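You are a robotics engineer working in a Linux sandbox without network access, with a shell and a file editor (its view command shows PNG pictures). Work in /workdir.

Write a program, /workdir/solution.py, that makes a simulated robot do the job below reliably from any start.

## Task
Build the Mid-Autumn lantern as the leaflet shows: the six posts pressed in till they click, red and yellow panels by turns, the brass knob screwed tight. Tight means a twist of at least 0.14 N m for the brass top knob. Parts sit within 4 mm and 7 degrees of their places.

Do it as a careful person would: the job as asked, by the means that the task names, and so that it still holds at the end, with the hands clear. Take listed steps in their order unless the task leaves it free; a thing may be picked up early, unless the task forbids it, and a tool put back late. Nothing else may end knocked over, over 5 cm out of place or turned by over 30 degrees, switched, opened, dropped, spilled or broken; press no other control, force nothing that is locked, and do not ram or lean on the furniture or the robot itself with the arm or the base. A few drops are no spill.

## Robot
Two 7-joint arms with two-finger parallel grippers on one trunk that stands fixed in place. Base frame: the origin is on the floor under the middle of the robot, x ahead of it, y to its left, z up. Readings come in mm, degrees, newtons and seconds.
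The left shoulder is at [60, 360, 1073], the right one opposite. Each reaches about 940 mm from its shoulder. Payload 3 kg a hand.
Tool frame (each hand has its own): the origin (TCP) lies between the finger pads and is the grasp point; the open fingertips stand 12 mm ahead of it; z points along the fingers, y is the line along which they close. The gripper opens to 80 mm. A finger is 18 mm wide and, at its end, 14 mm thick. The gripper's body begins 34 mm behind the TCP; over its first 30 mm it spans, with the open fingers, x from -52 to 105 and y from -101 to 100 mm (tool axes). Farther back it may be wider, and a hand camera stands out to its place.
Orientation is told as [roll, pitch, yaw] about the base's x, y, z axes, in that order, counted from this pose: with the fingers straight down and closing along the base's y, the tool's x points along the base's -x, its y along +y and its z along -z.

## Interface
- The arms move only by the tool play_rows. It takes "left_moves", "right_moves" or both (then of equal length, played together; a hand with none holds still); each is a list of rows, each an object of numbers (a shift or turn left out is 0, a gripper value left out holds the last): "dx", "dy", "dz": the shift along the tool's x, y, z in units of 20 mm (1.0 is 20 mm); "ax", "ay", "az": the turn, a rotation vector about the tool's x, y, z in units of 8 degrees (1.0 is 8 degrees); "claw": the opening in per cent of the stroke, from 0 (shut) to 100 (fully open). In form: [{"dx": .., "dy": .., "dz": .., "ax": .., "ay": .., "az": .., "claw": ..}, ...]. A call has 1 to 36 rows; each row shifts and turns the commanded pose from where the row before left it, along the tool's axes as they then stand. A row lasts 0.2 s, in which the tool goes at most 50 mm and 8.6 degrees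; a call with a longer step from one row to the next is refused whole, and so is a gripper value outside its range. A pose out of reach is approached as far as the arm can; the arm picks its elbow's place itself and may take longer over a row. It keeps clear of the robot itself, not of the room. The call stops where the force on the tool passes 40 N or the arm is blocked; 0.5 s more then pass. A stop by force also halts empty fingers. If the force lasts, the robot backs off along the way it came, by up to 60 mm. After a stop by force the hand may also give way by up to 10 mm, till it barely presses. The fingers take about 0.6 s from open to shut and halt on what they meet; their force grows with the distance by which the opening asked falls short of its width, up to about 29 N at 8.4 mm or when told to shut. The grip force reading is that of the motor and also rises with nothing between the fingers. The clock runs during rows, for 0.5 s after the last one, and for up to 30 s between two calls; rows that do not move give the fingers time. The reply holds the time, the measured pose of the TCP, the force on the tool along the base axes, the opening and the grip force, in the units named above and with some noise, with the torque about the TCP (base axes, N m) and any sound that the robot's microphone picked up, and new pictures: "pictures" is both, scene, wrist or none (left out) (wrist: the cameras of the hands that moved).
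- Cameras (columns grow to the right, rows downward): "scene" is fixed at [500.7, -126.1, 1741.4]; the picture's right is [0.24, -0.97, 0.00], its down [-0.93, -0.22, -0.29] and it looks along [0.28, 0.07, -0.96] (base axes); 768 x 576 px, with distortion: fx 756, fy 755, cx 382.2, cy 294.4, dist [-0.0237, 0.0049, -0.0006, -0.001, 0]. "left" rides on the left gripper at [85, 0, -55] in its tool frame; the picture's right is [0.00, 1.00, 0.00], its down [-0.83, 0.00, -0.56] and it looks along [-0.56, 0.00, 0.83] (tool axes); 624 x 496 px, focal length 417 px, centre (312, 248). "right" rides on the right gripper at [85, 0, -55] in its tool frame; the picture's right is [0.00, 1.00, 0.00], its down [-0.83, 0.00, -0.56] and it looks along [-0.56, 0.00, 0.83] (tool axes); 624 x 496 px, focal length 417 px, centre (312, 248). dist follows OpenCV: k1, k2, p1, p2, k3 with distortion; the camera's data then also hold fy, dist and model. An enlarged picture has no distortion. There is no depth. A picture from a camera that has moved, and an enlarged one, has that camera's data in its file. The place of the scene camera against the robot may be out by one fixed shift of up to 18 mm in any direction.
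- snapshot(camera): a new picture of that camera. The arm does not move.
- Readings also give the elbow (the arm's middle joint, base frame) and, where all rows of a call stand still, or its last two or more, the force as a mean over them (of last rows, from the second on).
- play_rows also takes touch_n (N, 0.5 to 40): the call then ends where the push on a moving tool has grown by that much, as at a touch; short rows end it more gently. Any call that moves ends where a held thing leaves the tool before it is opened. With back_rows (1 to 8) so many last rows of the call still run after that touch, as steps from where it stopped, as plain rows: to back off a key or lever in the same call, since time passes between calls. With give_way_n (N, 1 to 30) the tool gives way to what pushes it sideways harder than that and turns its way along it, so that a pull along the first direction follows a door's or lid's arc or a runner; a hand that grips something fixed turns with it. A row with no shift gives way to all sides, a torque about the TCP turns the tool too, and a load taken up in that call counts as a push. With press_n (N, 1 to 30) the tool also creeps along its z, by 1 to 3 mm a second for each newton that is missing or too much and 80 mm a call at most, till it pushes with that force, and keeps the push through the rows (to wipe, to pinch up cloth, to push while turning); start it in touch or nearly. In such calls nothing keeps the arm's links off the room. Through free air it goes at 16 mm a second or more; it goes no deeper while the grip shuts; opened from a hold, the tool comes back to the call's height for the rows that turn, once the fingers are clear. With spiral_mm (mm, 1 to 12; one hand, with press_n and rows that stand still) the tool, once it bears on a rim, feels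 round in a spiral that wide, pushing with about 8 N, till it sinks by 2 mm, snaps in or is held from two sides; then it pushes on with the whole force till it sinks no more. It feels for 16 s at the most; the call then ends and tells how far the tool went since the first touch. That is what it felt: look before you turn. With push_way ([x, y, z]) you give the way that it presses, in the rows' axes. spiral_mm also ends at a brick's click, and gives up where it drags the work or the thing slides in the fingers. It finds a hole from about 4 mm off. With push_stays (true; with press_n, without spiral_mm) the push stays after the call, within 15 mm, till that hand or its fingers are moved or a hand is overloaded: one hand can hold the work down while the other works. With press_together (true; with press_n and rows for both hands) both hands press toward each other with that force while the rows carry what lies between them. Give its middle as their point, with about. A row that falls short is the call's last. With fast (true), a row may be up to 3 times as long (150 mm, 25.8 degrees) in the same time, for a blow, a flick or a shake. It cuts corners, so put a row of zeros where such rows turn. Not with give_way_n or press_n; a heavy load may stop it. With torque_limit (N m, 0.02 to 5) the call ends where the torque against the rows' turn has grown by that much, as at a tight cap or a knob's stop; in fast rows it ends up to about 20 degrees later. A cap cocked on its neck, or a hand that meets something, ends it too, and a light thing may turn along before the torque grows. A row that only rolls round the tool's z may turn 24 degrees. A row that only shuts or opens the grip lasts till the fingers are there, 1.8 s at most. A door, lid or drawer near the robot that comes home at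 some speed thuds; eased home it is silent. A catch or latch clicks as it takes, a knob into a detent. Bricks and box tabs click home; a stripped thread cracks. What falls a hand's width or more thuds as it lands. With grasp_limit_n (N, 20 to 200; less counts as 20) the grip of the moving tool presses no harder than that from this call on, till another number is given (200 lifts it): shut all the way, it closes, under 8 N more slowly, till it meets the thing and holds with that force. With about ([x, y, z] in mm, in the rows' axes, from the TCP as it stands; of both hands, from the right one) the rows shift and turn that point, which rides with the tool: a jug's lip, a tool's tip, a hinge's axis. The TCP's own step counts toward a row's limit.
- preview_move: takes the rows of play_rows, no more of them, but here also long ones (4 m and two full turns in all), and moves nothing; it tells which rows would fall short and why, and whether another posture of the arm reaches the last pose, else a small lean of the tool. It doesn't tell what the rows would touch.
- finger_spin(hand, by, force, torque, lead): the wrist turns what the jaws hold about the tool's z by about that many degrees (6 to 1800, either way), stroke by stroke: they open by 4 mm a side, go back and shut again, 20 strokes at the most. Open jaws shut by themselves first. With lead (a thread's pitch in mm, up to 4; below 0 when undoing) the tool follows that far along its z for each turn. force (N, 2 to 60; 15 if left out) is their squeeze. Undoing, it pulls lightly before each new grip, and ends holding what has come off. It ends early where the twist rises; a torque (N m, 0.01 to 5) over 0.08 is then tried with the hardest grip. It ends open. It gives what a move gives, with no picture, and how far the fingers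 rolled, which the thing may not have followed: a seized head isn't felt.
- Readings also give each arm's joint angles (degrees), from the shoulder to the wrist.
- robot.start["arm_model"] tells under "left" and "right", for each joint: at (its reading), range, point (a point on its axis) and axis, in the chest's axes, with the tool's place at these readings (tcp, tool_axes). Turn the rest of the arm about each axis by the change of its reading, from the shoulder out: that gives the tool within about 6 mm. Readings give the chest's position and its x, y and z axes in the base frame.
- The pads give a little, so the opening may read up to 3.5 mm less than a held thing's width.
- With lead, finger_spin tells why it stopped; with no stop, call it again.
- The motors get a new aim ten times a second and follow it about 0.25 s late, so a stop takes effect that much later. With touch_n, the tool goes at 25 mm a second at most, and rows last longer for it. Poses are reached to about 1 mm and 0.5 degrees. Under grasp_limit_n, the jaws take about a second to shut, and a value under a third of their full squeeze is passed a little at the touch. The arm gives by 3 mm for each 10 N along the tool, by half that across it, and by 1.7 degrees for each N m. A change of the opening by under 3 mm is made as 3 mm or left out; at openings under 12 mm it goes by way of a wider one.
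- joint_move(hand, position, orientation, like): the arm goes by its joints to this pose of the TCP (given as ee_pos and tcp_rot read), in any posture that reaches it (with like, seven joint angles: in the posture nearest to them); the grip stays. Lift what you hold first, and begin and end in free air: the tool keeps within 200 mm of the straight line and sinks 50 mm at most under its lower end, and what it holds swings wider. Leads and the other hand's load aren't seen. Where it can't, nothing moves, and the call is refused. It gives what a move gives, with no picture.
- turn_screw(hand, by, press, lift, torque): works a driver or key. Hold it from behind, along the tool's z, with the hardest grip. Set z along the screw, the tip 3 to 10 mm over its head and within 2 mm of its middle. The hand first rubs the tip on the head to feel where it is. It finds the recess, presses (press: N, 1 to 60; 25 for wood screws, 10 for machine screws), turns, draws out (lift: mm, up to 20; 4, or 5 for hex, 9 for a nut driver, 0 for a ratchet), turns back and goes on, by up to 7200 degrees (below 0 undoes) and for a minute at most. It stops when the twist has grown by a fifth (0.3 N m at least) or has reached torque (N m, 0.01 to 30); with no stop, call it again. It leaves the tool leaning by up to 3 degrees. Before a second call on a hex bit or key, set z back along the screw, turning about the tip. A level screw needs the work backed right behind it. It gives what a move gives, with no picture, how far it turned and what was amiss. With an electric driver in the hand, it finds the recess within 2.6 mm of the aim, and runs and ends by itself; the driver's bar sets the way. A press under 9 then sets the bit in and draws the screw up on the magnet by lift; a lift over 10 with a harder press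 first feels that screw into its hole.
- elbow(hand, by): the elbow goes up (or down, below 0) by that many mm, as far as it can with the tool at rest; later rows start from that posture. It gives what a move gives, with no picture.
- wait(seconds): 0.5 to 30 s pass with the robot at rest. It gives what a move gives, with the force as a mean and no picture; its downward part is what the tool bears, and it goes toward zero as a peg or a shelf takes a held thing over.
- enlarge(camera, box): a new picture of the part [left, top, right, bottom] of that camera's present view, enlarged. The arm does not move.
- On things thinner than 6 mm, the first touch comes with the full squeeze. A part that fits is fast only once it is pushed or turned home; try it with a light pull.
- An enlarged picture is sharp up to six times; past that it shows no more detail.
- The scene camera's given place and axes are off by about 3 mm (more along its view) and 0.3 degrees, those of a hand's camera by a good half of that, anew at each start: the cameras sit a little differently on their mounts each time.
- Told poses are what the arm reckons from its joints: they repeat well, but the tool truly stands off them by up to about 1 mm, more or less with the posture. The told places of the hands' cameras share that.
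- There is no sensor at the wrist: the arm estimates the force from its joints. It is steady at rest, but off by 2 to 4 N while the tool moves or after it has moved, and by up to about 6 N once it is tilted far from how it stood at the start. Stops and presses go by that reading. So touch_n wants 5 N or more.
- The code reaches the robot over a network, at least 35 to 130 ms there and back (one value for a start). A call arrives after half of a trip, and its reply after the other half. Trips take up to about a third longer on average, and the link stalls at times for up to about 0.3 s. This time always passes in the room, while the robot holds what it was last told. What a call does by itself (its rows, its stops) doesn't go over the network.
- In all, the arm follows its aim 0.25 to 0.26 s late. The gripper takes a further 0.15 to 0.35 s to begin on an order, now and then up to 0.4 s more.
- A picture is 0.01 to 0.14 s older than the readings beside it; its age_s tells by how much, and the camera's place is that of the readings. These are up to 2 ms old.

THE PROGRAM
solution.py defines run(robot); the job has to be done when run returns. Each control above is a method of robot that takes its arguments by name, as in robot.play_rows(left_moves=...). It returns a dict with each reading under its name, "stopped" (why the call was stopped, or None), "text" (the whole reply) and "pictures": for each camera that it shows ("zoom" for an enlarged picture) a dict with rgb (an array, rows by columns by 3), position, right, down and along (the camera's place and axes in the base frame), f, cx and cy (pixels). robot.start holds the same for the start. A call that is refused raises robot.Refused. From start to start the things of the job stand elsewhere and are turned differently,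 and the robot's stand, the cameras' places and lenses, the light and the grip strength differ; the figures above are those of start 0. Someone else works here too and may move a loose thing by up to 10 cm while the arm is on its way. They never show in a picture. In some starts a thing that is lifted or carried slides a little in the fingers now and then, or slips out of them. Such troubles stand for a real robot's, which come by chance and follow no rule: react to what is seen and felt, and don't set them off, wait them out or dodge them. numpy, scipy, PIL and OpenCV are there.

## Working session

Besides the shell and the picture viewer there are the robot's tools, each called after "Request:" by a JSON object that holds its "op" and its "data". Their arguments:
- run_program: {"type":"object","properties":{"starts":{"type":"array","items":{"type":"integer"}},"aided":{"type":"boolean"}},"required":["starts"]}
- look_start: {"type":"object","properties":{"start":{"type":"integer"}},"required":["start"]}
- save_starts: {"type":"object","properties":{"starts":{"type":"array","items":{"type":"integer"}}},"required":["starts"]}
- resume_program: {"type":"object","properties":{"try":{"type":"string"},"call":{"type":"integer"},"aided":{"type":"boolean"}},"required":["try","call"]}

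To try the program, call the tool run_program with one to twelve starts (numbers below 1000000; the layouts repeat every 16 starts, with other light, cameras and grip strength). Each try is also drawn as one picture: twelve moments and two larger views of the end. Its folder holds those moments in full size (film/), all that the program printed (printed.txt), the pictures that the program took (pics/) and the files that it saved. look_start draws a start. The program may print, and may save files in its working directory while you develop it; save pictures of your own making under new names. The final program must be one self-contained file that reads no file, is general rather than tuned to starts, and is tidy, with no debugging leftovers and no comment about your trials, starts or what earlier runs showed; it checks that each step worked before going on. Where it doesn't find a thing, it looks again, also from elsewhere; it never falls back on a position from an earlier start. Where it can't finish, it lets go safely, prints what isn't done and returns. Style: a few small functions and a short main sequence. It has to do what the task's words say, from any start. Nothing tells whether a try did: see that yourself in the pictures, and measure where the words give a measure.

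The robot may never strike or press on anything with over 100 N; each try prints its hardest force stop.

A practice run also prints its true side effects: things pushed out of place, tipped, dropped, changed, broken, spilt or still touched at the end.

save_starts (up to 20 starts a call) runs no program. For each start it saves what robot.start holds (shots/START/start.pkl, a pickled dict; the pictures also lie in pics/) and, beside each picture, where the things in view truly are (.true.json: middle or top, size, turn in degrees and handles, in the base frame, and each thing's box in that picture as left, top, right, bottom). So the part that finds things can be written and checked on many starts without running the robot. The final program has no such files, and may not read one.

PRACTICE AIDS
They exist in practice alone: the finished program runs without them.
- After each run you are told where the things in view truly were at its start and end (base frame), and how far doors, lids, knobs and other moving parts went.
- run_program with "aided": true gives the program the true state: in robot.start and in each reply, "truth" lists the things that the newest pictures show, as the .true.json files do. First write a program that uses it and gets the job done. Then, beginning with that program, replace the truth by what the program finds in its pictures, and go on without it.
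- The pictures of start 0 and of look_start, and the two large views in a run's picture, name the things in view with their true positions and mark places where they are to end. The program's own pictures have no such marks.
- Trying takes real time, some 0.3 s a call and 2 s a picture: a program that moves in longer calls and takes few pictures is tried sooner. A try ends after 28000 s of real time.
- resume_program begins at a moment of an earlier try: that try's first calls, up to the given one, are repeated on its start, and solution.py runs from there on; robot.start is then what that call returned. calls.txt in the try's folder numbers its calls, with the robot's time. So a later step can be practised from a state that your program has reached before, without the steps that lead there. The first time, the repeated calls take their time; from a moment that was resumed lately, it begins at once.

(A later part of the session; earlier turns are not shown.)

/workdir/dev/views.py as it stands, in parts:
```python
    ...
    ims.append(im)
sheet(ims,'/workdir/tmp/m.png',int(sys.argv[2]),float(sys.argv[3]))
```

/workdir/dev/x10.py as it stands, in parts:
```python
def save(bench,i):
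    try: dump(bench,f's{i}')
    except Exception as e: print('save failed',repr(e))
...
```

Request:
{"op": "run_program", "data": {"starts": [116,117,118,119,120,121,122,123,124,125,126,127]}}

```text
start 116: the program ran to its end; ended at 1357 s after 709 calls; force stops 0; side effects: none; picture: runs/052_start116/film.png
truly, at the start (base frame, mm): lantern base middle [815.0, -23.0, 822.0], turned -92.0 degrees; red silk panel middle [676.0, -141.0, 790.0], turned -19.0 degrees; yellow silk panel middle [640.0, -247.0, 790.0], turned -19.0 degrees; red silk panel middle [665.0, -175.0, 790.0], turned -19.0 degrees; shadow drum middle [655.0, 227.0, 759.0], turned -7.0 degrees; yellow silk panel middle [628.0, -283.0, 790.0], turned -19.0 degrees; red silk panel middle [653.0, -211.0, 790.0], turned -19.0 degrees; yellow silk panel middle [615.0, -321.0, 790.0], turned -19.0 degrees; green lantern roof middle [805.0, 195.0, 741.0], turned -90.0 degrees; electric candle middle [783.0, 384.0, 762.0], turned -22.0 degrees; six-sided top frame middle [628.0, 50.0, 727.0], turned 6.0 degrees; bamboo post middle [863.0, -195.0, 797.0], turned -11.0 degrees; bamboo post middle [855.0, -237.0, 797.0], turned -11.0 degrees; bamboo post middle [847.0, -278.0, 797.0], turned -11.0 degrees; bamboo post middle [839.0, -319.0, 797.0], turned -11.0 degrees; bamboo post middle [832.0, -360.0, 797.0], turned -11.0 degrees
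truly, at the end (base frame, mm): lantern base middle [634.0, -1.0, 822.0], turned -107.0 degrees; shadow drum middle [635.0, -1.0, 797.0], turned 98.0 degrees; yellow silk panel middle [680.0, 41.0, 794.0], turned -47.0 degrees; red silk panel middle [623.0, 53.0, 794.0], turned 13.0 degrees; green lantern roof middle [635.0, -2.0, 891.0], turned -117.0 degrees; electric candle middle [635.0, -2.0, 778.0], turned -84.0 degrees; six-sided top frame middle [634.0, 0.0, 863.0], turned -167.0 degrees; bamboo post middle [588.0, 49.0, 802.0], turned -58.0 degrees; bamboo post middle [655.0, 64.0, 802.0], turned -92.0 degrees; bamboo post middle [701.0, 14.0, 802.0], turned -138.0 degrees; brass top knob middle [634.0, -1.0, 928.0], turned 105.0 degrees; toffee middle [612.0, -540.0, 728.0], turned -90.0 degrees; black lead middle [632.0, 512.0, 723.0]; nougat middle [696.0, -540.0, 728.0], turned -90.0 degrees; black plug middle [721.0, 466.0, 726.0], turned -90.0 degrees; black plug middle [720.0, 558.0, 725.0], turned -90.0 degrees
The lantern is built.

start 117: the program ran to its end; ended at 1514 s after 801 calls; force stops 0; side effects: none; picture: runs/052_start117/film.png
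truly, at the start (base frame, mm): lantern base middle [802.0, 35.0, 822.0], turned -86.0 degrees; red silk panel middle [636.0, -138.0, 790.0], turned 0.0 degrees; yellow silk panel middle [635.0, -250.0, 790.0], turned 0.0 degrees; red silk panel middle [635.0, -174.0, 790.0], turned 0.0 degrees; shadow drum middle [747.0, 374.0, 759.0], turned -13.0 degrees; yellow silk panel middle [635.0, -288.0, 790.0], turned 0.0 degrees; red silk panel middle [635.0, -212.0, 790.0], turned 0.0 degrees; yellow silk panel middle [635.0, -328.0, 790.0], turned 0.0 degrees; green lantern roof middle [805.0, 245.0, 741.0], turned -90.0 degrees; electric candle middle [632.0, 411.0, 762.0], turned -35.0 degrees; six-sided top frame middle [635.0, 139.0, 727.0], turned 92.0 degrees; bamboo post middle [750.0, -140.0, 797.0], turned 30.0 degrees; bamboo post middle [771.0, -176.0, 797.0], turned 30.0 degrees; bamboo post middle [792.0, -212.0, 797.0], turned 30.0 degrees; bamboo post middle [813.0, -249.0, 797.0], turned 30.0 degrees; bamboo post middle [834.0, -285.0, 797.0], turned 30.0 degrees
truly, at the end (base frame, mm): lantern base middle [632.0, -11.0, 822.0], turned 118.0 degrees; green lantern roof middle [632.0, -11.0, 891.0], turned 84.0 degrees; six-sided top frame middle [632.0, -11.0, 863.0], turned -62.0 degrees; brass top knob middle [632.0, -11.0, 928.0], turned 50.0 degrees; toffee middle [612.0, -490.0, 728.0], turned -90.0 degrees; black lead middle [632.0, 562.0, 723.0]; nougat middle [696.0, -490.0, 728.0], turned -90.0 degrees; panel rack middle [635.0, -230.0, 736.0], turned -90.0 degrees
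Could not bring the base within reach: it is not between the fingers.
Could not bring the base within reach: the left arm did not get there: stopped in row 5 (left hand): the held thing left the tool; the commanded pose is now the measured one.
The lantern is built.

start 118: the program ran to its end; ended at 1208 s after 639 calls; force stops 0; side effects: none; picture: runs/052_start118/film.png
truly, at the start (base frame, mm): lantern base middle [818.0, -138.0, 822.0], turned -92.0 degrees; red silk panel middle [687.0, -274.0, 790.0], turned -18.0 degrees; yellow silk panel middle [653.0, -380.0, 790.0], turned -18.0 degrees; red silk panel middle [676.0, -308.0, 790.0], turned -18.0 degrees; shadow drum middle [612.0, 216.0, 759.0], turned 99.0 degrees; yellow silk panel middle [641.0, -416.0, 790.0], turned -18.0 degrees; red silk panel middle [664.0, -344.0, 790.0], turned -18.0 degrees; yellow silk panel middle [628.0, -454.0, 790.0], turned -18.0 degrees; green lantern roof middle [805.0, 95.0, 741.0], turned -90.0 degrees; electric candle middle [618.0, 82.0, 762.0], turned 127.0 degrees; six-sided top frame middle [652.0, -44.0, 727.0], turned -90.0 degrees; bamboo post middle [792.0, -267.0, 797.0], turned 0.0 degrees; bamboo post middle [792.0, -309.0, 797.0], turned 0.0 degrees; bamboo post middle [792.0, -351.0, 797.0], turned 0.0 degrees; bamboo post middle [792.0, -393.0, 797.0], turned 0.0 degrees; bamboo post middle [792.0, -435.0, 797.0], turned 0.0 degrees
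truly, at the end (base frame, mm): lantern base middle [636.0, -102.0, 822.0], turned -81.0 degrees; yellow silk panel middle [582.0, -112.0, 794.0], turned -81.0 degrees; yellow silk panel middle [671.0, -145.0, 794.0], turned 39.0 degrees; red silk panel middle [615.0, -161.0, 794.0], turned -21.0 degrees; green lantern roof middle [636.0, -101.0, 891.0], turned -73.0 degrees; six-sided top frame middle [636.0, -103.0, 863.0], turned 99.0 degrees; bamboo post middle [647.0, -170.0, 802.0], turned -24.0 degrees; bamboo post middle [583.0, -145.0, 802.0], turned -66.0 degrees; bamboo post middle [573.0, -78.0, 802.0], turned -66.0 degrees; bamboo post middle [700.0, -127.0, 802.0], turned -36.0 degrees; brass top knob middle [729.0, 336.0, 731.0], turned 105.0 degrees; black lead middle [632.0, 412.0, 723.0]; panel rack middle [659.0, -362.0, 736.0], turned -108.0 degrees; toffee middle [612.0, -640.0, 728.0], turned -90.0 degrees; black plug middle [720.0, 458.0, 725.0], turned -90.0 degrees; yellow plug middle [723.0, 517.0, 726.0], turned -90.0 degrees
Could not bring the base within reach: the left arm did not get there: stopped in row 4 (left hand): the held thing left the tool; the commanded pose is now the measured one.
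Could not put on the roof: it is not between the fingers.
Could not screw the knob tight: there is no way to carry the knob.
Could not screw the knob tight: there is no way to carry the knob.
Could not screw the knob tight: there is no way to carry the knob.
Not done: screw the knob tight.

start 119: the program ran to its end; ended at 2025 s after 962 calls; force stops 0; side effects: none; picture: runs/052_start119/film.png
truly, at the start (base frame, mm): lantern base middle [822.0, -95.0, 822.0], turned -85.0 degrees; red silk panel middle [667.0, -301.0, 790.0], turned 17.0 degrees; yellow silk panel middle [699.0, -408.0, 790.0], turned 17.0 degrees; red silk panel middle [677.0, -335.0, 790.0], turned 17.0 degrees; shadow drum middle [718.0, 284.0, 759.0], turned 148.0 degrees; yellow silk panel middle [710.0, -445.0, 790.0], turned 17.0 degrees; red silk panel middle [688.0, -372.0, 790.0], turned 17.0 degrees; yellow silk panel middle [721.0, -483.0, 790.0], turned 17.0 degrees; green lantern roof middle [805.0, 145.0, 741.0], turned -90.0 degrees; electric candle middle [586.0, 184.0, 762.0], turned 128.0 degrees; six-sided top frame middle [631.0, 47.0, 727.0], turned -86.0 degrees; bamboo post middle [841.0, -221.0, 797.0], turned 0.0 degrees; bamboo post middle [842.0, -263.0, 797.0], turned 0.0 degrees; bamboo post middle [842.0, -305.0, 797.0], turned 0.0 degrees; bamboo post middle [842.0, -347.0, 797.0], turned 0.0 degrees; bamboo post middle [843.0, -389.0, 797.0], turned 0.0 degrees
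truly, at the end (base frame, mm): lantern base middle [631.0, -99.0, 822.0], turned -114.0 degrees; red silk panel middle [586.0, -132.0, 794.0], turned -54.0 degrees; yellow silk panel middle [580.0, -77.0, 794.0], turned 66.0 degrees; yellow silk panel middle [637.0, -154.0, 794.0], turned 6.0 degrees; red silk panel middle [688.0, -124.0, 794.0], turned -114.0 degrees; yellow silk panel middle [675.0, -66.0, 794.0], turned -54.0 degrees; green lantern roof middle [631.0, -99.0, 891.0], turned -139.0 degrees; six-sided top frame middle [630.0, -100.0, 863.0], turned 126.0 degrees; bamboo post middle [603.0, -161.0, 802.0], turned -9.0 degrees; bamboo post middle [563.0, -106.0, 802.0], turned 20.0 degrees; bamboo post middle [698.0, -92.0, 802.0], turned -130.0 degrees; bamboo post middle [670.0, -154.0, 802.0], turned 5.0 degrees; brass top knob middle [631.0, -99.0, 928.0], turned -14.0 degrees; black lead middle [632.0, 462.0, 723.0]; toffee middle [612.0, -590.0, 728.0], turned -90.0 degrees; panel rack middle [692.0, -387.0, 736.0], turned -74.0 degrees
Could not bring the base within reach: the left arm did not get there: stopped in row 2 (left hand): the held thing left the tool; the commanded pose is now the measured one.
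Could not screw the knob tight: the knob is not where it should be.
Could not screw the knob tight: the knob is not where it should be.
Could not screw the knob tight: the knob is not where it should be.
Could not screw the knob tight: the left arm did not get there: stopped in row 3 (left hand): the held thing left the tool; the commanded pose is now the measured one.
The lantern is built.

start 120: the program ran to its end; ended at 1530 s after 768 calls; force stops 0; side effects: none; picture: runs/052_start120/film.png
truly, at the start (base frame, mm): lantern base middle [821.0, -21.0, 822.0], turned -85.0 degrees; red silk panel middle [667.0, -126.0, 790.0], turned 5.0 degrees; yellow silk panel middle [677.0, -238.0, 790.0], turned 5.0 degrees; red silk panel middle [670.0, -162.0, 790.0], turned 5.0 degrees; shadow drum middle [741.0, 347.0, 759.0], turned 46.0 degrees; yellow silk panel middle [680.0, -275.0, 790.0], turned 5.0 degrees; red silk panel middle [673.0, -200.0, 790.0], turned 5.0 degrees; yellow silk panel middle [683.0, -315.0, 790.0], turned 5.0 degrees; green lantern roof middle [790.0, 192.0, 741.0], turned -83.0 degrees; electric candle middle [617.0, 229.0, 762.0], turned 157.0 degrees; six-sided top frame middle [610.0, 50.0, 727.0], turned 93.0 degrees; bamboo post middle [767.0, -213.0, 797.0], turned 8.0 degrees; bamboo post middle [773.0, -255.0, 797.0], turned 8.0 degrees; bamboo post middle [779.0, -296.0, 797.0], turned 8.0 degrees; bamboo post middle [785.0, -338.0, 797.0], turned 8.0 degrees; bamboo post middle [792.0, -380.0, 797.0], turned 8.0 degrees
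truly, at the end (base frame, mm): lantern base middle [636.0, -3.0, 822.0], turned 94.0 degrees; green lantern roof middle [636.0, -2.0, 891.0], turned 68.0 degrees; brass top knob middle [636.0, -3.0, 928.0], turned -75.0 degrees; toffee middle [612.0, -540.0, 728.0], turned -90.0 degrees; black lead middle [632.0, 512.0, 723.0]; nougat middle [696.0, -540.0, 728.0], turned -90.0 degrees; black plug middle [721.0, 466.0, 726.0], turned -90.0 degrees; black plug middle [720.0, 558.0, 725.0], turned -90.0 degrees
Could not screw the knob tight: the left arm did not get there: stopped in row 5 (left hand): the held thing left the tool; the commanded pose is now the measured one.
The lantern is built.

start 121: the program ran to its end; ended at 1822 s after 951 calls; force stops 0; side effects: none; picture: runs/052_start121/film.png
truly, at the start (base frame, mm): lantern base middle [820.0, -20.0, 822.0], turned -89.0 degrees; red silk panel middle [664.0, -170.0, 790.0], turned -7.0 degrees; yellow silk panel middle [649.0, -281.0, 790.0], turned -7.0 degrees; red silk panel middle [659.0, -205.0, 790.0], turned -7.0 degrees; shadow drum middle [639.0, 410.0, 759.0], turned 101.0 degrees; yellow silk panel middle [644.0, -318.0, 790.0], turned -7.0 degrees; red silk panel middle [654.0, -243.0, 790.0], turned -7.0 degrees; yellow silk panel middle [639.0, -358.0, 790.0], turned -7.0 degrees; green lantern roof middle [805.0, 195.0, 741.0], turned -90.0 degrees; electric candle middle [693.0, 316.0, 762.0], turned 148.0 degrees; six-sided top frame middle [655.0, 75.0, 727.0], turned -90.0 degrees; bamboo post middle [762.0, -216.0, 797.0], turned 22.0 degrees; bamboo post middle [778.0, -255.0, 797.0], turned 22.0 degrees; bamboo post middle [793.0, -294.0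, 797.0], turned 22.0 degrees; bamboo post middle [809.0, -333.0, 797.0], turned 22.0 degrees; bamboo post middle [825.0, -372.0, 797.0], turned 22.0 degrees
truly, at the end (base frame, mm): lantern base middle [635.0, -41.0, 822.0], turned -103.0 degrees; red silk panel middle [597.0, -82.0, 794.0], turned -43.0 degrees; yellow silk panel middle [581.0, -29.0, 794.0], turned -103.0 degrees; green lantern roof middle [634.0, -41.0, 891.0], turned -111.0 degrees; bamboo post middle [569.0, -61.0, 802.0], turned -89.0 degrees; bamboo post middle [585.0, 5.0, 802.0], turned -89.0 degrees; bamboo post middle [684.0, -88.0, 802.0], turned 32.0 degrees; brass top knob middle [635.0, -41.0, 928.0], turned 137.0 degrees; toffee middle [612.0, -540.0, 728.0], turned -90.0 degrees; black lead middle [632.0, 512.0, 723.0]; nougat middle [696.0, -540.0, 728.0], turned -90.0 degrees; black plug middle [721.0, 466.0, 726.0], turned -90.0 degrees; panel rack middle [651.0, -264.0, 736.0], turned -98.0 degrees; black plug middle [720.0, 558.0, 725.0], turned -90.0 degrees
Could not bring the base within reach: the left arm did not get there: stopped in row 4 (left hand): the held thing left the tool; the commanded pose is now the measured one.
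Could not put on the roof: the left arm did not get there: stopped in row 4 (left hand): the held thing left the tool; the commanded pose is now the measured one.
Could not put on the roof: the roof is not where it should be.
Could not put on the roof: the roof is not where it should be.
Could not screw the knob tight: the left arm did not get there: stopped in row 4 (left hand): the held thing left the tool; the commanded pose is now the measured one.
The lantern is built.

start 122: the program ran to its end; ended at 1446 s after 748 calls; force stops 0; side effects: none; picture: runs/052_start122/film.png
truly, at the start (base frame, mm): lantern base middle [822.0, -39.0, 822.0], turned -91.0 degrees; red silk panel middle [649.0, -221.0, 790.0], turned 18.0 degrees; yellow silk panel middle [684.0, -327.0, 790.0], turned 18.0 degrees; red silk panel middle [660.0, -255.0, 790.0], turned 18.0 degrees; shadow drum middle [714.0, 381.0, 759.0], turned -73.0 degrees; yellow silk panel middle [695.0, -363.0, 790.0], turned 18.0 degrees; red silk panel middle [672.0, -291.0, 790.0], turned 18.0 degrees; yellow silk panel middle [708.0, -401.0, 790.0], turned 18.0 degrees; green lantern roof middle [805.0, 195.0, 741.0], turned -90.0 degrees; electric candle middle [624.0, 165.0, 762.0], turned 69.0 degrees; six-sided top frame middle [643.0, 35.0, 727.0], turned -82.0 degrees; bamboo post middle [822.0, -179.0, 797.0], turned 2.0 degrees; bamboo post middle [823.0, -221.0, 797.0], turned 2.0 degrees; bamboo post middle [824.0, -263.0, 797.0], turned 2.0 degrees; bamboo post middle [825.0, -305.0, 797.0], turned 2.0 degrees; bamboo post middle [826.0, -347.0, 797.0], turned 2.0 degrees
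truly, at the end (base frame, mm): lantern base middle [635.0, -91.0, 822.0], turned 76.0 degrees; red silk panel middle [581.0, -78.0, 794.0], turned -104.0 degrees; yellow silk panel middle [619.0, -38.0, 794.0], turned -164.0 degrees; red silk panel middle [652.0, -151.0, 794.0], turned -164.0 degrees; shadow drum middle [635.0, -92.0, 797.0], turned 34.0 degrees; yellow silk panel middle [597.0, -131.0, 794.0], turned 136.0 degrees; red silk panel middle [673.0, -51.0, 794.0], turned 136.0 degrees; green lantern roof middle [634.0, -92.0, 891.0], turned 48.0 degrees; six-sided top frame middle [635.0, -91.0, 863.0], turned 16.0 degrees; bamboo post middle [651.0, -25.0, 802.0], turned -179.0 degrees; bamboo post middle [700.0, -73.0, 802.0], turned 166.0 degrees; bamboo post middle [684.0, -139.0, 802.0], turned 175.0 degrees; bamboo post middle [618.0, -157.0, 802.0], turned -179.0 degrees; bamboo post middle [569.0, -110.0, 802.0], turned 46.0 degrees; bamboo post middle [586.0, -44.0, 802.0], turned 135.0 degrees; brass top knob middle [635.0, -91.0, 928.0], turned -137.0 degrees
Could not bring the base within reach: it is not between the fingers.
The lantern is built.

start 123: the program ran to its end; ended at 1377 s after 708 calls; force stops 0; side effects: none; picture: runs/052_start123/film.png
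truly, at the start (base frame, mm): lantern base middle [816.0, -74.0, 822.0], turned -90.0 degrees; red silk panel middle [683.0, -251.0, 790.0], turned -10.0 degrees; yellow silk panel middle [664.0, -362.0, 790.0], turned -10.0 degrees; red silk panel middle [677.0, -287.0, 790.0], turned -10.0 degrees; shadow drum middle [666.0, 279.0, 759.0], turned 52.0 degrees; yellow silk panel middle [658.0, -399.0, 790.0], turned -10.0 degrees; red silk panel middle [671.0, -324.0, 790.0], turned -10.0 degrees; yellow silk panel middle [651.0, -439.0, 790.0], turned -10.0 degrees; green lantern roof middle [805.0, 145.0, 741.0], turned -90.0 degrees; electric candle middle [662.0, 142.0, 762.0], turned -82.0 degrees; six-sided top frame middle [652.0, 19.0, 727.0], turned -88.0 degrees; bamboo post middle [786.0, -250.0, 797.0], turned 8.0 degrees; bamboo post middle [791.0, -292.0, 797.0], turned 8.0 degrees; bamboo post middle [797.0, -334.0, 797.0], turned 8.0 degrees; bamboo post middle [802.0, -375.0, 797.0], turned 8.0 degrees; bamboo post middle [808.0, -417.0, 797.0], turned 8.0 degrees
truly, at the end (base frame, mm): lantern base middle [631.0, -104.0, 822.0], turned -145.0 degrees; yellow silk panel middle [693.0, -98.0, 794.0], turned -85.0 degrees; red silk panel middle [667.0, -154.0, 794.0], turned 35.0 degrees; shadow drum middle [631.0, -103.0, 797.0], turned 108.0 degrees; yellow silk panel middle [608.0, -154.0, 794.0], turned -25.0 degrees; green lantern roof middle [630.0, -103.0, 891.0], turned -172.0 degrees; electric candle middle [631.0, -103.0, 778.0], turned -78.0 degrees; six-sided top frame middle [631.0, -104.0, 863.0], turned -25.0 degrees; bamboo post middle [575.0, -143.0, 802.0], turned -85.0 degrees; bamboo post middle [692.0, -133.0, 802.0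], turned 5.0 degrees; bamboo post middle [637.0, -171.0, 802.0], turned -10.0 degrees; brass top knob middle [631.0, -104.0, 928.0], turned 148.0 degrees; black lead middle [632.0, 462.0, 723.0]; toffee middle [612.0, -590.0, 728.0], turned -90.0 degrees; panel rack middle [666.0, -344.0, 736.0], turned -101.0 degrees; black plug middle [721.0, 416.0, 726.0], turned -90.0 degrees
The lantern is built.

start 124: the program ran to its end; ended at 1808 s after 879 calls; force stops 0; side effects: none; picture: runs/052_start124/film.png
truly, at the start (base frame, mm): lantern base middle [797.0, 20.0, 822.0], turned -89.0 degrees; red silk panel middle [601.0, -121.0, 790.0], turned -2.0 degrees; yellow silk panel middle [597.0, -233.0, 790.0], turned -2.0 degrees; red silk panel middle [600.0, -157.0, 790.0], turned -2.0 degrees; shadow drum middle [628.0, 359.0, 759.0], turned 5.0 degrees; yellow silk panel middle [595.0, -271.0, 790.0], turned -2.0 degrees; red silk panel middle [599.0, -195.0, 790.0], turned -2.0 degrees; yellow silk panel middle [594.0, -311.0, 790.0], turned -2.0 degrees; green lantern roof middle [805.0, 245.0, 741.0], turned -90.0 degrees; electric candle middle [784.0, 406.0, 762.0], turned 96.0 degrees; six-sided top frame middle [626.0, 141.0, 727.0], turned -97.0 degrees; bamboo post middle [747.0, -154.0, 797.0], turned 9.0 degrees; bamboo post middle [753.0, -195.0, 797.0], turned 9.0 degrees; bamboo post middle [759.0, -237.0, 797.0], turned 9.0 degrees; bamboo post middle [766.0, -278.0, 797.0], turned 9.0 degrees; bamboo post middle [772.0, -320.0, 797.0], turned 9.0 degrees
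truly, at the end (base frame, mm): lantern base middle [643.0, -1.0, 822.0], turned -72.0 degrees; shadow drum middle [643.0, 0.0, 797.0], turned -25.0 degrees; green lantern roof middle [643.0, -2.0, 891.0], turned -99.0 degrees; six-sided top frame middle [643.0, -1.0, 863.0], turned 48.0 degrees; bamboo post middle [576.0, 13.0, 802.0], turned -57.0 degrees; bamboo post middle [709.0, -15.0, 802.0], turned -27.0 degrees; brass top knob middle [643.0, -1.0, 928.0], turned 95.0 degrees; toffee middle [612.0, -490.0, 728.0], turned -90.0 degrees; black lead middle [632.0, 562.0, 723.0]; nougat middle [696.0, -490.0, 728.0], turned -90.0 degrees; panel rack middle [597.0, -217.0, 736.0], turned -92.0 degrees
Could not put on the candle: the left arm did not get there: stopped in row 4 (left hand): the held thing left the tool; the commanded pose is now the measured one.
Could not put on the drum: the left arm did not get there: stopped in row 5 (left hand): the held thing left the tool; the commanded pose is now the measured one.
The lantern is built.

start 125: the program ran to its end; ended at 1268 s after 684 calls; force stops 0; side effects: none; picture: runs/052_start125/film.png
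truly, at the start (base frame, mm): lantern base middle [819.0, -35.0, 822.0], turned -88.0 degrees; red silk panel middle [658.0, -117.0, 790.0], turned 3.0 degrees; yellow silk panel middle [664.0, -229.0, 790.0], turned 3.0 degrees; red silk panel middle [660.0, -153.0, 790.0], turned 3.0 degrees; shadow drum middle [723.0, 336.0, 759.0], turned 1.0 degrees; yellow silk panel middle [665.0, -267.0, 790.0], turned 3.0 degrees; red silk panel middle [662.0, -191.0, 790.0], turned 3.0 degrees; yellow silk panel middle [667.0, -307.0, 790.0], turned 3.0 degrees; green lantern roof middle [805.0, 195.0, 741.0], turned -90.0 degrees; electric candle middle [668.0, 238.0, 762.0], turned -3.0 degrees; six-sided top frame middle [637.0, 107.0, 727.0], turned -98.0 degrees; bamboo post middle [768.0, -162.0, 797.0], turned 1.0 degrees; bamboo post middle [769.0, -204.0, 797.0], turned 1.0 degrees; bamboo post middle [769.0, -246.0, 797.0], turned 1.0 degrees; bamboo post middle [770.0, -288.0, 797.0], turned 1.0 degrees; bamboo post middle [771.0, -330.0, 797.0], turned 1.0 degrees
truly, at the end (base frame, mm): lantern base middle [633.0, 11.0, 822.0], turned 167.0 degrees; red silk panel middle [619.0, -49.0, 794.0], turned -13.0 degrees; shadow drum middle [633.0, 12.0, 797.0], turned -161.0 degrees; yellow silk panel middle [573.0, -6.0, 794.0], turned -73.0 degrees; green lantern roof middle [633.0, 12.0, 891.0], turned 135.0 degrees; electric candle middle [633.0, 12.0, 778.0], turned 15.0 degrees; six-sided top frame middle [633.0, 12.0, 863.0], turned 167.0 degrees; bamboo post middle [567.0, 27.0, 802.0], turned -135.0 degrees; bamboo post middle [587.0, -38.0, 802.0], turned -178.0 degrees; brass top knob middle [633.0, 11.0, 928.0], turned -41.0 degrees; toffee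 middle [612.0, -540.0, 728.0], turned -90.0 degrees; black lead middle [632.0, 512.0, 723.0]; nougat middle [696.0, -540.0, 728.0], turned -90.0 degrees; black plug middle [721.0, 466.0, 726.0], turned -90.0 degrees; black plug middle [720.0, 558.0, 725.0], turned -90.0 degrees
The lantern is built.

start 126: the program ran to its end; ended at 1317 s after 657 calls; force stops 0; side effects: lan finial on the floor; picture: runs/052_start126/film.png
truly, at the start (base frame, mm): lantern base middle [802.0, -133.0, 822.0], turned -77.0 degrees; red silk panel middle [647.0, -321.0, 790.0], turned 24.0 degrees; yellow silk panel middle [692.0, -423.0, 790.0], turned 24.0 degrees; red silk panel middle [661.0, -353.0, 790.0], turned 24.0 degrees; shadow drum middle [717.0, 260.0, 759.0], turned -53.0 degrees; yellow silk panel middle [708.0, -457.0, 790.0], turned 24.0 degrees; red silk panel middle [677.0, -388.0, 790.0], turned 24.0 degrees; yellow silk panel middle [724.0, -494.0, 790.0], turned 24.0 degrees; green lantern roof middle [794.0, 113.0, 741.0], turned -89.0 degrees; electric candle middle [603.0, 127.0, 762.0], turned -150.0 degrees; six-sided top frame middle [617.0, -48.0, 727.0], turned 86.0 degrees; bamboo post middle [834.0, -278.0, 797.0], turned -1.0 degrees; bamboo post middle [834.0, -320.0, 797.0], turned -1.0 degrees; bamboo post middle [833.0, -362.0, 797.0], turned -1.0 degrees; bamboo post middle [832.0, -404.0, 797.0], turned -1.0 degrees; bamboo post middle [832.0, -446.0, 797.0], turned -1.0 degrees
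truly, at the end (base frame, mm): lantern base middle [633.0, -100.0, 822.0], turned -82.0 degrees; red silk panel middle [688.0, -91.0, 794.0], turned 98.0 degrees; yellow silk panel middle [571.0, -108.0, 794.0], turned 98.0 degrees; red silk panel middle [612.0, -153.0, 794.0], turned -22.0 degrees; yellow silk panel middle [668.0, -143.0, 794.0], turned 38.0 degrees; green lantern roof middle [634.0, -100.0, 891.0], turned -114.0 degrees; six-sided top frame middle [633.0, -100.0, 863.0], turned 98.0 degrees; bamboo post middle [643.0, -167.0, 802.0], turned 39.0 degrees; bamboo post middle [580.0, -142.0, 802.0], turned 84.0 degrees; bamboo post middle [570.0, -75.0, 802.0], turned -55.0 degrees; bamboo post middle [697.0, -125.0, 802.0], turned 69.0 degrees; brass top knob middle [796.0, 223.0, 11.0], turned 22.0 degrees; black lead middle [632.0, 412.0, 723.0]; panel rack middle [683.0, -402.0, 736.0], turned -65.0 degrees; toffee middle [612.0, -640.0, 728.0], turned -90.0 degrees; black plug middle [720.0, 458.0, 725.0], turned -90.0 degrees
Could not screw the knob tight: the left arm did not get there: stopped in row 8 (left hand): the held thing left the tool; the commanded pose is now the measured one.
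Could not screw the knob tight: there is no way to carry the knob.
Could not screw the knob tight: there is no way to carry the knob.
Could not screw the knob tight: there is no way to carry the knob.
Not done: screw the knob tight.

start 127: the program ran to its end; ended at 1758 s after 892 calls; force stops 0; side effects: none; picture: runs/052_start127/film.png
truly, at the start (base frame, mm): lantern base middle [792.0, -46.0, 822.0], turned -85.0 degrees; red silk panel middle [684.0, -181.0, 790.0], turned -11.0 degrees; yellow silk panel middle [662.0, -290.0, 790.0], turned -11.0 degrees; red silk panel middle [677.0, -216.0, 790.0], turned -11.0 degrees; shadow drum middle [701.0, 400.0, 759.0], turned 46.0 degrees; yellow silk panel middle [655.0, -328.0, 790.0], turned -11.0 degrees; red silk panel middle [670.0, -253.0, 790.0], turned -11.0 degrees; yellow silk panel middle [647.0, -367.0, 790.0], turned -11.0 degrees; green lantern roof middle [805.0, 195.0, 741.0], turned -90.0 degrees; electric candle middle [593.0, 334.0, 762.0], turned -112.0 degrees; six-sided top frame middle [608.0, 165.0, 727.0], turned -165.0 degrees; bamboo post middle [848.0, -177.0, 797.0], turned 5.0 degrees; bamboo post middle [851.0, -218.0, 797.0], turned 5.0 degrees; bamboo post middle [855.0, -260.0, 797.0], turned 5.0 degrees; bamboo post middle [858.0, -302.0, 797.0], turned 5.0 degrees; bamboo post middle [862.0, -344.0, 797.0], turned 5.0 degrees
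truly, at the end (base frame, mm): lantern base middle [634.0, -52.0, 822.0], turned -109.0 degrees; yellow silk panel middle [646.0, -113.0, 794.0], turned 11.0 degrees; yellow silk panel middle [681.0, -11.0, 794.0], turned -49.0 degrees; green lantern roof middle [635.0, -52.0, 891.0], turned -136.0 degrees; bamboo post middle [612.0, -116.0, 802.0], turned -19.0 degrees; bamboo post middle [656.0, 12.0, 802.0], turned -64.0 degrees; bamboo post middle [701.0, -39.0, 802.0], turned -109.0 degrees; bamboo post middle [679.0, -103.0, 802.0], turned 72.0 degrees; brass top knob middle [634.0, -52.0, 928.0], turned 46.0 degrees; toffee middle [612.0, -540.0, 728.0], turned -90.0 degrees; black lead middle [632.0, 512.0, 723.0]; nougat middle [696.0, -540.0, 728.0], turned -90.0 degrees; black plug middle [721.0, 466.0, 726.0], turned -90.0 degrees; panel rack middle [665.0, -275.0, 736.0], turned -101.0 degrees; black plug middle [720.0, 558.0, 725.0], turned -90.0 degrees
Could not bring the base within reach: the left arm did not get there: stopped in row 4 (left hand): the held thing left the tool; the commanded pose is now the measured one.
Could not put on the frame: the right arm did not get there: stopped in row 4 (right hand): the held thing left the tool; the commanded pose is now the measured one.
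Could not screw the knob tight: the left arm did not get there: stopped in row 16 (left hand): the held thing left the tool; the commanded pose is now the measured one.
Could not screw the knob tight: the knob is not where it should be.
The lantern is built.
```

```bash
cd /workdir; ls runs/052_start118 runs/052_start118/pics | head -30; ls runs/052_start118/pics | wc -l; tail -5 runs/052_start118/calls.txt | cut -c1-300; cat dev/replay.py | cut -c1-250; cat dev/hooks.py | cut -c1-250
```

```text
runs/052_start118:
calls.txt
film
film.png
pics
printed.txt
solution.py

runs/052_start118/pics:
000_left.json
000_left.png
000_right.json
000_right.png
000_scene.json
000_scene.png
005_right.json
005_right.png
008_right.json
008_right.png
014_left.json
014_left.png
017_left.json
017_left.png
020_zoom.json
020_zoom.png
022_zoom.json
022_zoom.png
025_zoom.json
025_zoom.png
027_zoom.json
266
635 1199.7 s play_rows
636 1201.0 s play_rows
637 1201.1 s snapshot
638 1207.1 s play_rows
639 1208.3 s play_rows
# replays measure() on the saved close-ups: events(run, kind, held) -> (run, n, name, hold, old agree)
exec(open('/workdir/dev/load.py').read())
import io,contextlib
def events(pattern, what, held):
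    for f in sorted(glob.glob(f'/workdir/runs/{pattern}/full.txt')):
        run=f.split('/')[3]; stage=None
        for l in open(f):
            if m:=re.match(r'plan (\D+?(?: \d)?) (left|right) \[(.*?)\] \[.*?\] \[(.*?)\] \[(.*?)\]',l): name,side,hold,start,end=m[1],m[2],Hold(*map(float,m[3].split())),np.array(m[4].split(),float),np.array(m[5].split(),float); stage='pick'
            elif l.startswith('picked'): stage='held'
            elif (m:=re.match(r'\s+measured (\D+?(?: \d)?) ([\d.]+) \[(.*)\] #(\d+)',l)) and stage and m[1]==name:
                if kind(name)==what and stage==('held' if held else 'pick'): yield run,int(m[4]),name,side,hold,start,float(m[2]),np.array(m[3].split(),float)
                stage=None
class StillHand:
    def __init__(s,run,n,side): s.H,s.w=handstate(run,n); s.v=view(run,n); s.side=side
    def measured(s): return s.H
    def close_up(s,*a): return s.v
    def read(s,k): return s.w
    fingers=Hand.fingers
def replay(e,held):
    run,n,name,side,hold,start,*_=e; b=Bench(FakeRobot()); h=StillHand(run,n,side); setattr(b,side,h)
    b.things[name]=(side,inv(hold.matrix)) if held else (None,tool(start)@inv(hold.matrix)); at=b.where(name)
    with contextlib.redirect_stdout(io.StringIO()): a=measure(b,h,name)
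    return a,inv(at)@b.where(name),h.v,b.where(name)
import pickle, time
from PIL import Image
np.set_printoptions(precision=2, suppress=True, linewidth=200, legacy='1.25')
class Spy:
    """dev only: numbers the calls, logs them, keeps the pictures"""
    def __init__(s, robot, first=0): s.r, s.start, s.Refused, s.n = robot, robot.start, robot.Refused, first; s.drop=None; s.log=open('log.txt','w'); globals()['SPY']=s
    def __getattr__(s, name):
        def call(**k):
            t=time.time(); cut=False
            if s.drop is not None and name=='play_rows':   # practice only: let the part fall at a chosen row
                key=next(a for a in k if 'moves' in a); rows=k[key]
                if len(rows)>8 and s.armed():
                    w=s.last[key[:-6]+'_gripper_width']; i=min(s.drop,len(rows)-1)
                    k[key]=[dict(x) for x in rows[:i+3]]+[{'claw':0},{},{}]; k[key][i]['claw']=(w+4)/.8; cut=True; s.drop=None
            r = getattr(s.r, name)(**k); s.n += 1
            if cut: r['stopped']='the held thing left the tool (practice drop)'
            h = 'left' if 'left_moves' in k or 'left' in (k.get('hand'), k.get('camera')) else 'right'
            opts = {a: b for a, b in k.items() if 'moves' not in a}
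            if name in ('snapshot','enlarge'):
                for p in r['pictures'].values(): p['n']=s.n
                line=str([a for a in r if a not in('pictures','text')])+str(r.get(h+'_ee_pos',''))
            elif name=='preview_move': line=r['text'][:150].replace('\n',' ')
            else: line = f"t{r['time']} {r[h+'_ee_pos']} {r[h+'_tcp_rot']} F{r[h+'_wrist_force']} w{r[h+'_gripper_width']} g{r[h+'_gripper_force']} q{r[h+'_joint angles']} {(r['stopped'] or '')[:110]} {r.get('heard','')}"
            if r.get('truth') and name in ('snapshot','enlarge'):
                with open('truth.txt','a') as f: f.write(f"{s.n} {r['truth']}\n")
            s.log.write(f"{s.n} {h[0]} {name} {len(k.get(h+'_moves',[]))} {opts} {line} [{time.time()-t:.1f}s]\n"); s.log.flush(); s.last=r if 'time' in r else s.__dict__.get('last')
            return r
        return call
_View = View
class View(_View):
    def __init__(s, picture, white, mount):
        super().__init__(picture, white, mount); s.raw = picture['rgb']; s.n = picture.get('n',0)
        pickle.dump((dict(picture, rgb=cv2.imencode('.png',picture['rgb'])[1]), white, mount.copy()), open(f'v{s.n:04d}.pkl', 'wb'))
_fit = fit
def fit(views, model, at, *a, **k):
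    out, agree = _fit(views, model, at, *a, **k)
    for v in views:
        im = v.raw.copy(); px, _, sc = outline(v, model, out)
        for u in px[sc > 0]: cv2.circle(im, tuple(int(c) for c in np.clip(u,-99,9999) * 16), 20, (0, 255, 255), -1, cv2.LINE_AA, 4)
        cv2.putText(im, f'{v.n} {agree:.2f}', (5, 490), 0, 0.8, (255, 255, 255), 2)
        Image.fromarray(im).save(f'f{v.n:04d}.jpg', quality=88)
    SPY.log.write(f'   fit {[v.n for v in views]} {out[:3,3]} rpy{Rotation.from_matrix(out[:3,:3]).as_euler("xyz",degrees=True)} moved{out[:3,3]-at[:3,3]} agree {agree:.2f}\n')
    return out, agree
def dump(bench, name='bench'):
    d={k:v for k,v in bench.__dict__.items() if k not in('left','right','hands')}
    d['holds_tried']=[tuple(h) for h in d['holds_tried']]
    hands=[{k:v for k,v in h.__dict__.items() if k not in('robot','state')} for h in bench.hands]
    for h in hands:
        if h['last_pick']: r,c=h['last_pick']; h['last_pick']=(tuple(r.hold),*r[2:]),c
    pickle.dump(dict(n=SPY.n, bench=d, hands=hands), open(name+'.pkl','wb'))
def restore(robot, d):
    bench = Bench(Spy(robot, d['n'])); bench.__dict__.update(d['bench'])
    for h, s in zip(bench.hands, d['hands']): h.__dict__.update(s)
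    bench.holds_tried=[Hold(*h) for h in bench.holds_tried]
    for h in bench.hands:
        if h.last_pick: (hold,*r),c=h.last_pick; h.last_pick=Plan(h,Hold(*hold),*r),c
    return bench
```

View /workdir/runs/052_start118/film.png

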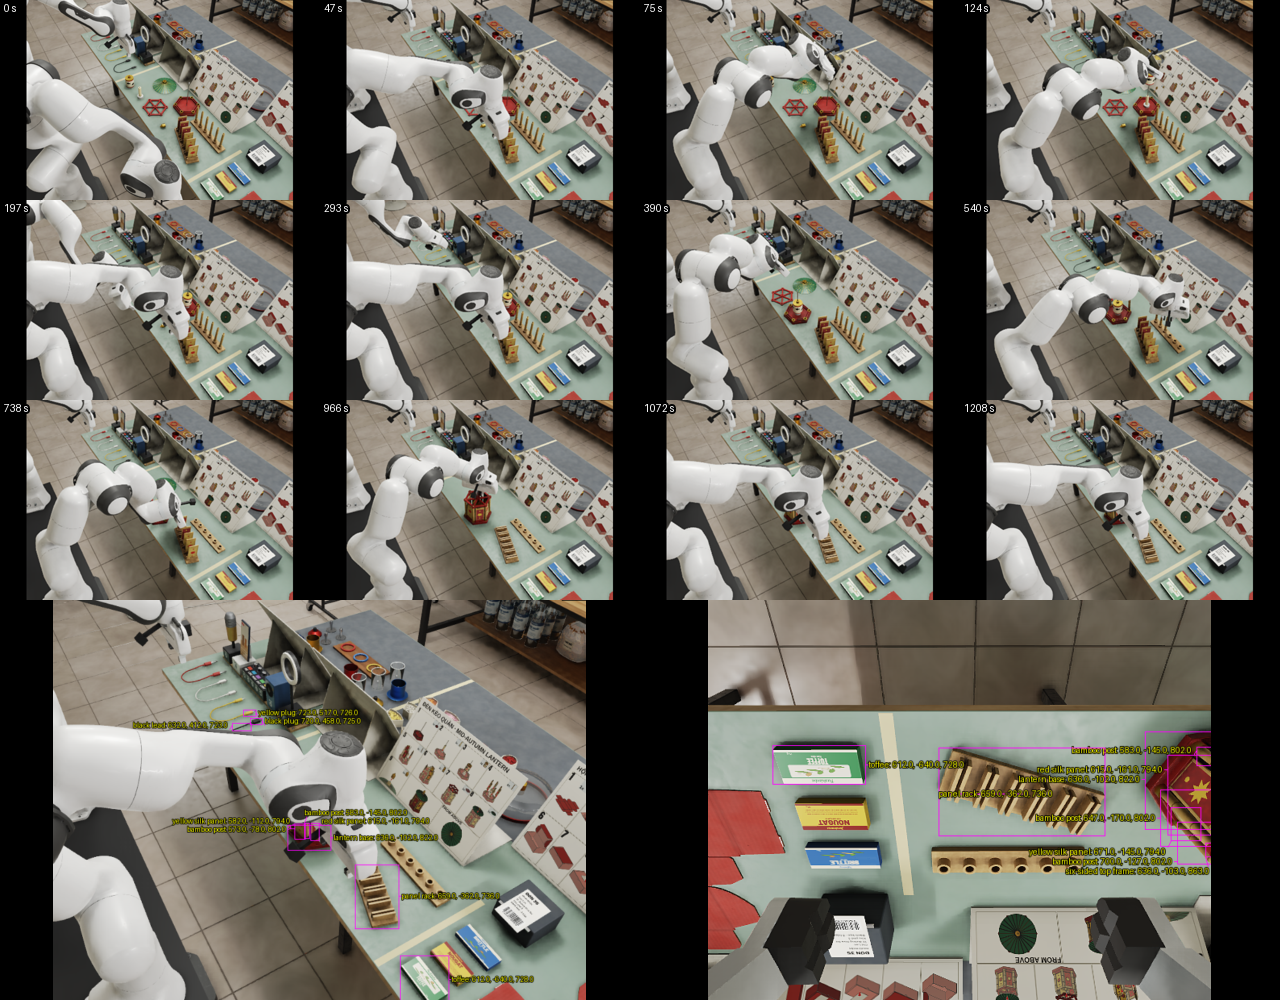

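View /workdir/runs/052_start126/film.png

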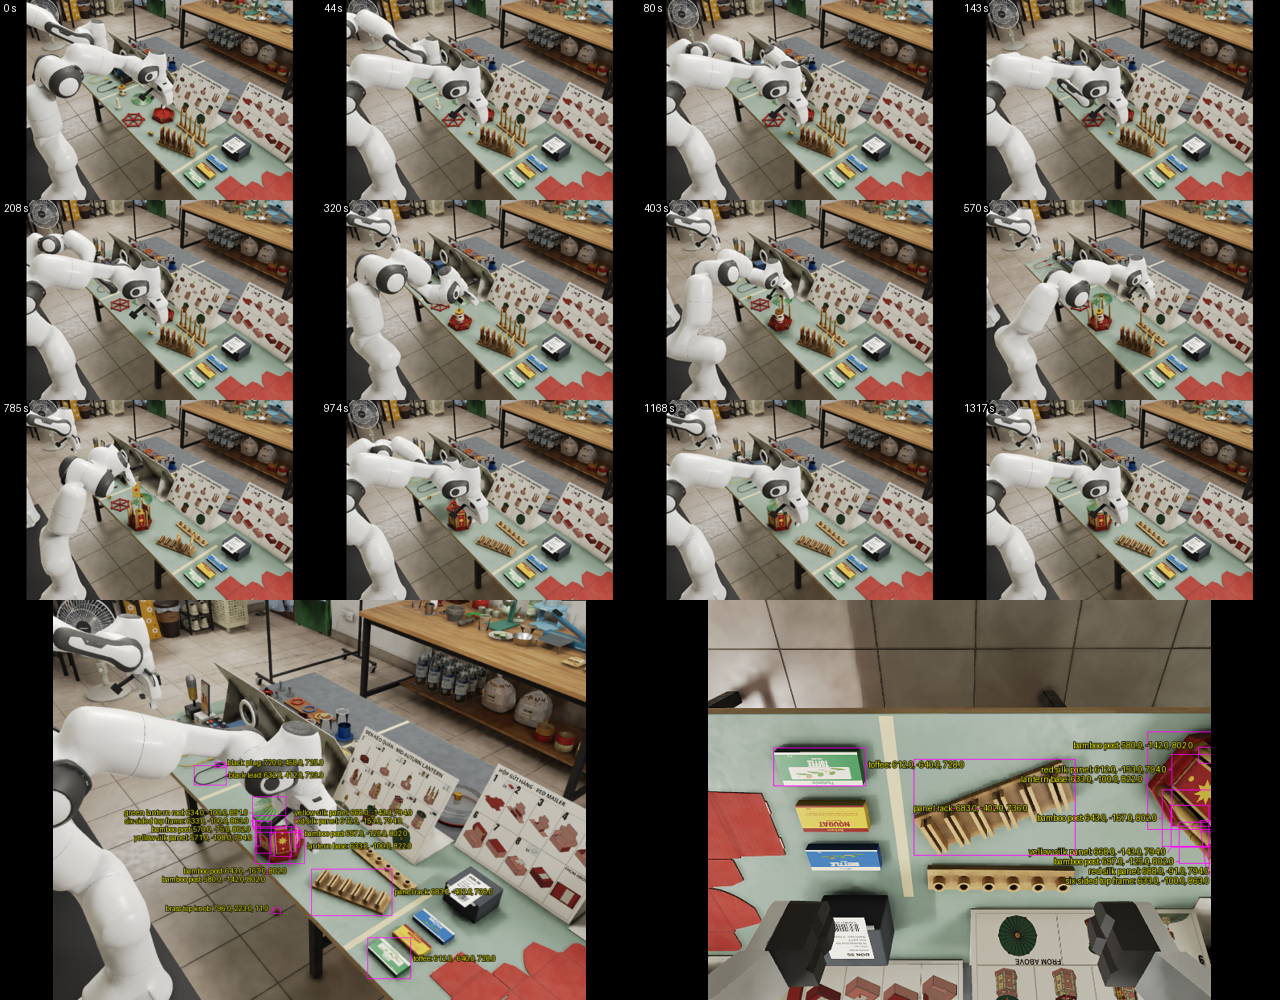

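```bash
cd /workdir && cat > dev/raw.py <<'E'
# raw.py cols scale run:a-b ... : the pictures of a clean run between two numbers
import sys,glob,cv2,numpy as np
from PIL import Image
cols,sc=int(sys.argv[1]),float(sys.argv[2]); ims=[]
for a in sys.argv[3:]:
    run,r=a.split(':'); lo,hi=map(int,r.split('-'))
    for f in sorted(glob.glob(f'/workdir/runs/{run.replace("_","_start")}/pics/*.png'),key=lambda f:int(f.split('/')[-1].split('_')[0])):
        n=int(f.split('/')[-1].split('_')[0])
        if lo<=n<=hi:
            im=cv2.resize(np.array(Image.open(f).convert('RGB')),(int(624*sc),int(496*sc)),interpolation=cv2.INTER_AREA); cv2.putText(im,f'{run[-3:]} {f.split("/")[-1][:-4]}',(4,16),0,.5,(0,0,255),1); ims.append(im)
while len(ims)%cols: ims.append(ims[0]*0)
Image.fromarray(np.vstack([np.hstack(ims[i:i+cols]) for i in range(0,len(ims),cols)])).save('/workdir/tmp/m.png')
E
for s in 118 126 119; do ls runs/052_start$s/pics/*.png | sed 's/.*\///; s/.png//; s/_zoom/z/; s/_left/L/; s/_right/R/' | sort -n | tr '\n' ' '; echo; echo; done
```

```text
000L 000R 000_scene 005R 008R 014L 017L 020z 022z 025z 027z 035z 046z 047z 059z 060z 065z 075z 076z 088z 089z 099z 116z 120z 124z 128z 147R 151R 155L 158L 163L 167L 171L 176L 181z 185z 189z 193z 210z 212z 214z 216z 221z 230z 231z 244z 245z 249z 258z 259z 271z 272z 277z 285z 286z 299z 300z 304z 313z 314z 328z 329z 333z 341z 342z 355z 356z 360z 369z 370z 385z 386z 390z 399z 400z 411z 412z 418z 427z 428z 438z 439z 443z 452z 453z 463z 464z 468z 477z 478z 488z 489z 493z 502z 503z 513z 514z 518z 526z 527z 538z 539z 543z 551z 552z 563z 564z 570z 580R 583R 587L 591L 599R 603R 607R 611R 620z 624z 628z 632z 636z 646z 647z 657z 658z 665R 668R 672L 675L 679R 683R 687L 690L 

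000L 000R 000_scene 005R 008R 013L 017L 020z 022z 025z 027z 033z 047z 048z 060z 061z 067z 078z 079z 091z 092z 097z 117z 121z 126z 130z 164z 166z 169z 171z 175z 184z 186z 200z 201z 206z 214z 217z 232z 233z 239z 247z 250z 263z 264z 268z 279z 281z 294z 295z 299z 308z 310z 322z 323z 328z 336z 338z 352z 353z 358z 368z 369z 379z 380z 386z 395z 396z 407z 408z 412z 420z 421z 432z 433z 439z 448z 449z 459z 460z 464z 474z 475z 485z 486z 491z 500z 501z 511z 512z 520z 529z 530z 540z 541z 545z 554z 555z 565z 566z 570z 574z 578z 582z 599R 602R 606L 609L 614L 618L 622L 626L 630z 634z 638z 642z 649z 653z 657z 661z 668z 672z 676z 680z 684R 687R 692L 695L 700R 703R 707L 710L 

000L 000R 000_scene 005R 008R 013L 017L 020z 022z 025z 027z 033z 047z 048z 060z 061z 066z 077z 078z 090z 091z 096z 113z 117z 121z 126z 145R 148R 153L 156L 161L 165L 169L 173L 178z 182z 186z 190z 207z 209z 211z 213z 220z 229z 231z 246z 247z 251z 261z 263z 278z 279z 284z 294z 296z 310z 311z 316z 326z 328z 341z 342z 346z 355z 357z 370z 371z 375z 383z 385z 400z 401z 405z 414z 415z 425z 426z 430z 439z 440z 450z 451z 455z 464z 465z 475z 476z 482z 491z 492z 502z 503z 507z 517z 518z 528z 529z 540z 541z 546z 554z 555z 566z 567z 574z 583z 584z 595z 596z 601z 609z 610z 620z 621z 640z 644z 649z 664z 678R 681R 685L 688L 693z 698z 702z 706z 720z 733R 738R 742L 745L 751z 755z 759z 763z 778z 787R 790R 794L 797L 802L 806L 810L 815L 821z 825z 829z 833z 852z 856z 860z 864z 870z 879z 880z 
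```

```bash
cd /workdir && python dev/raw.py 5 0.55 052_118:116-120 052_118:158-193 052_118:690-690 052_126:570-574 052_126:609-634 052_126:649-653 052_126:668-672
```

```text
(no output)
```

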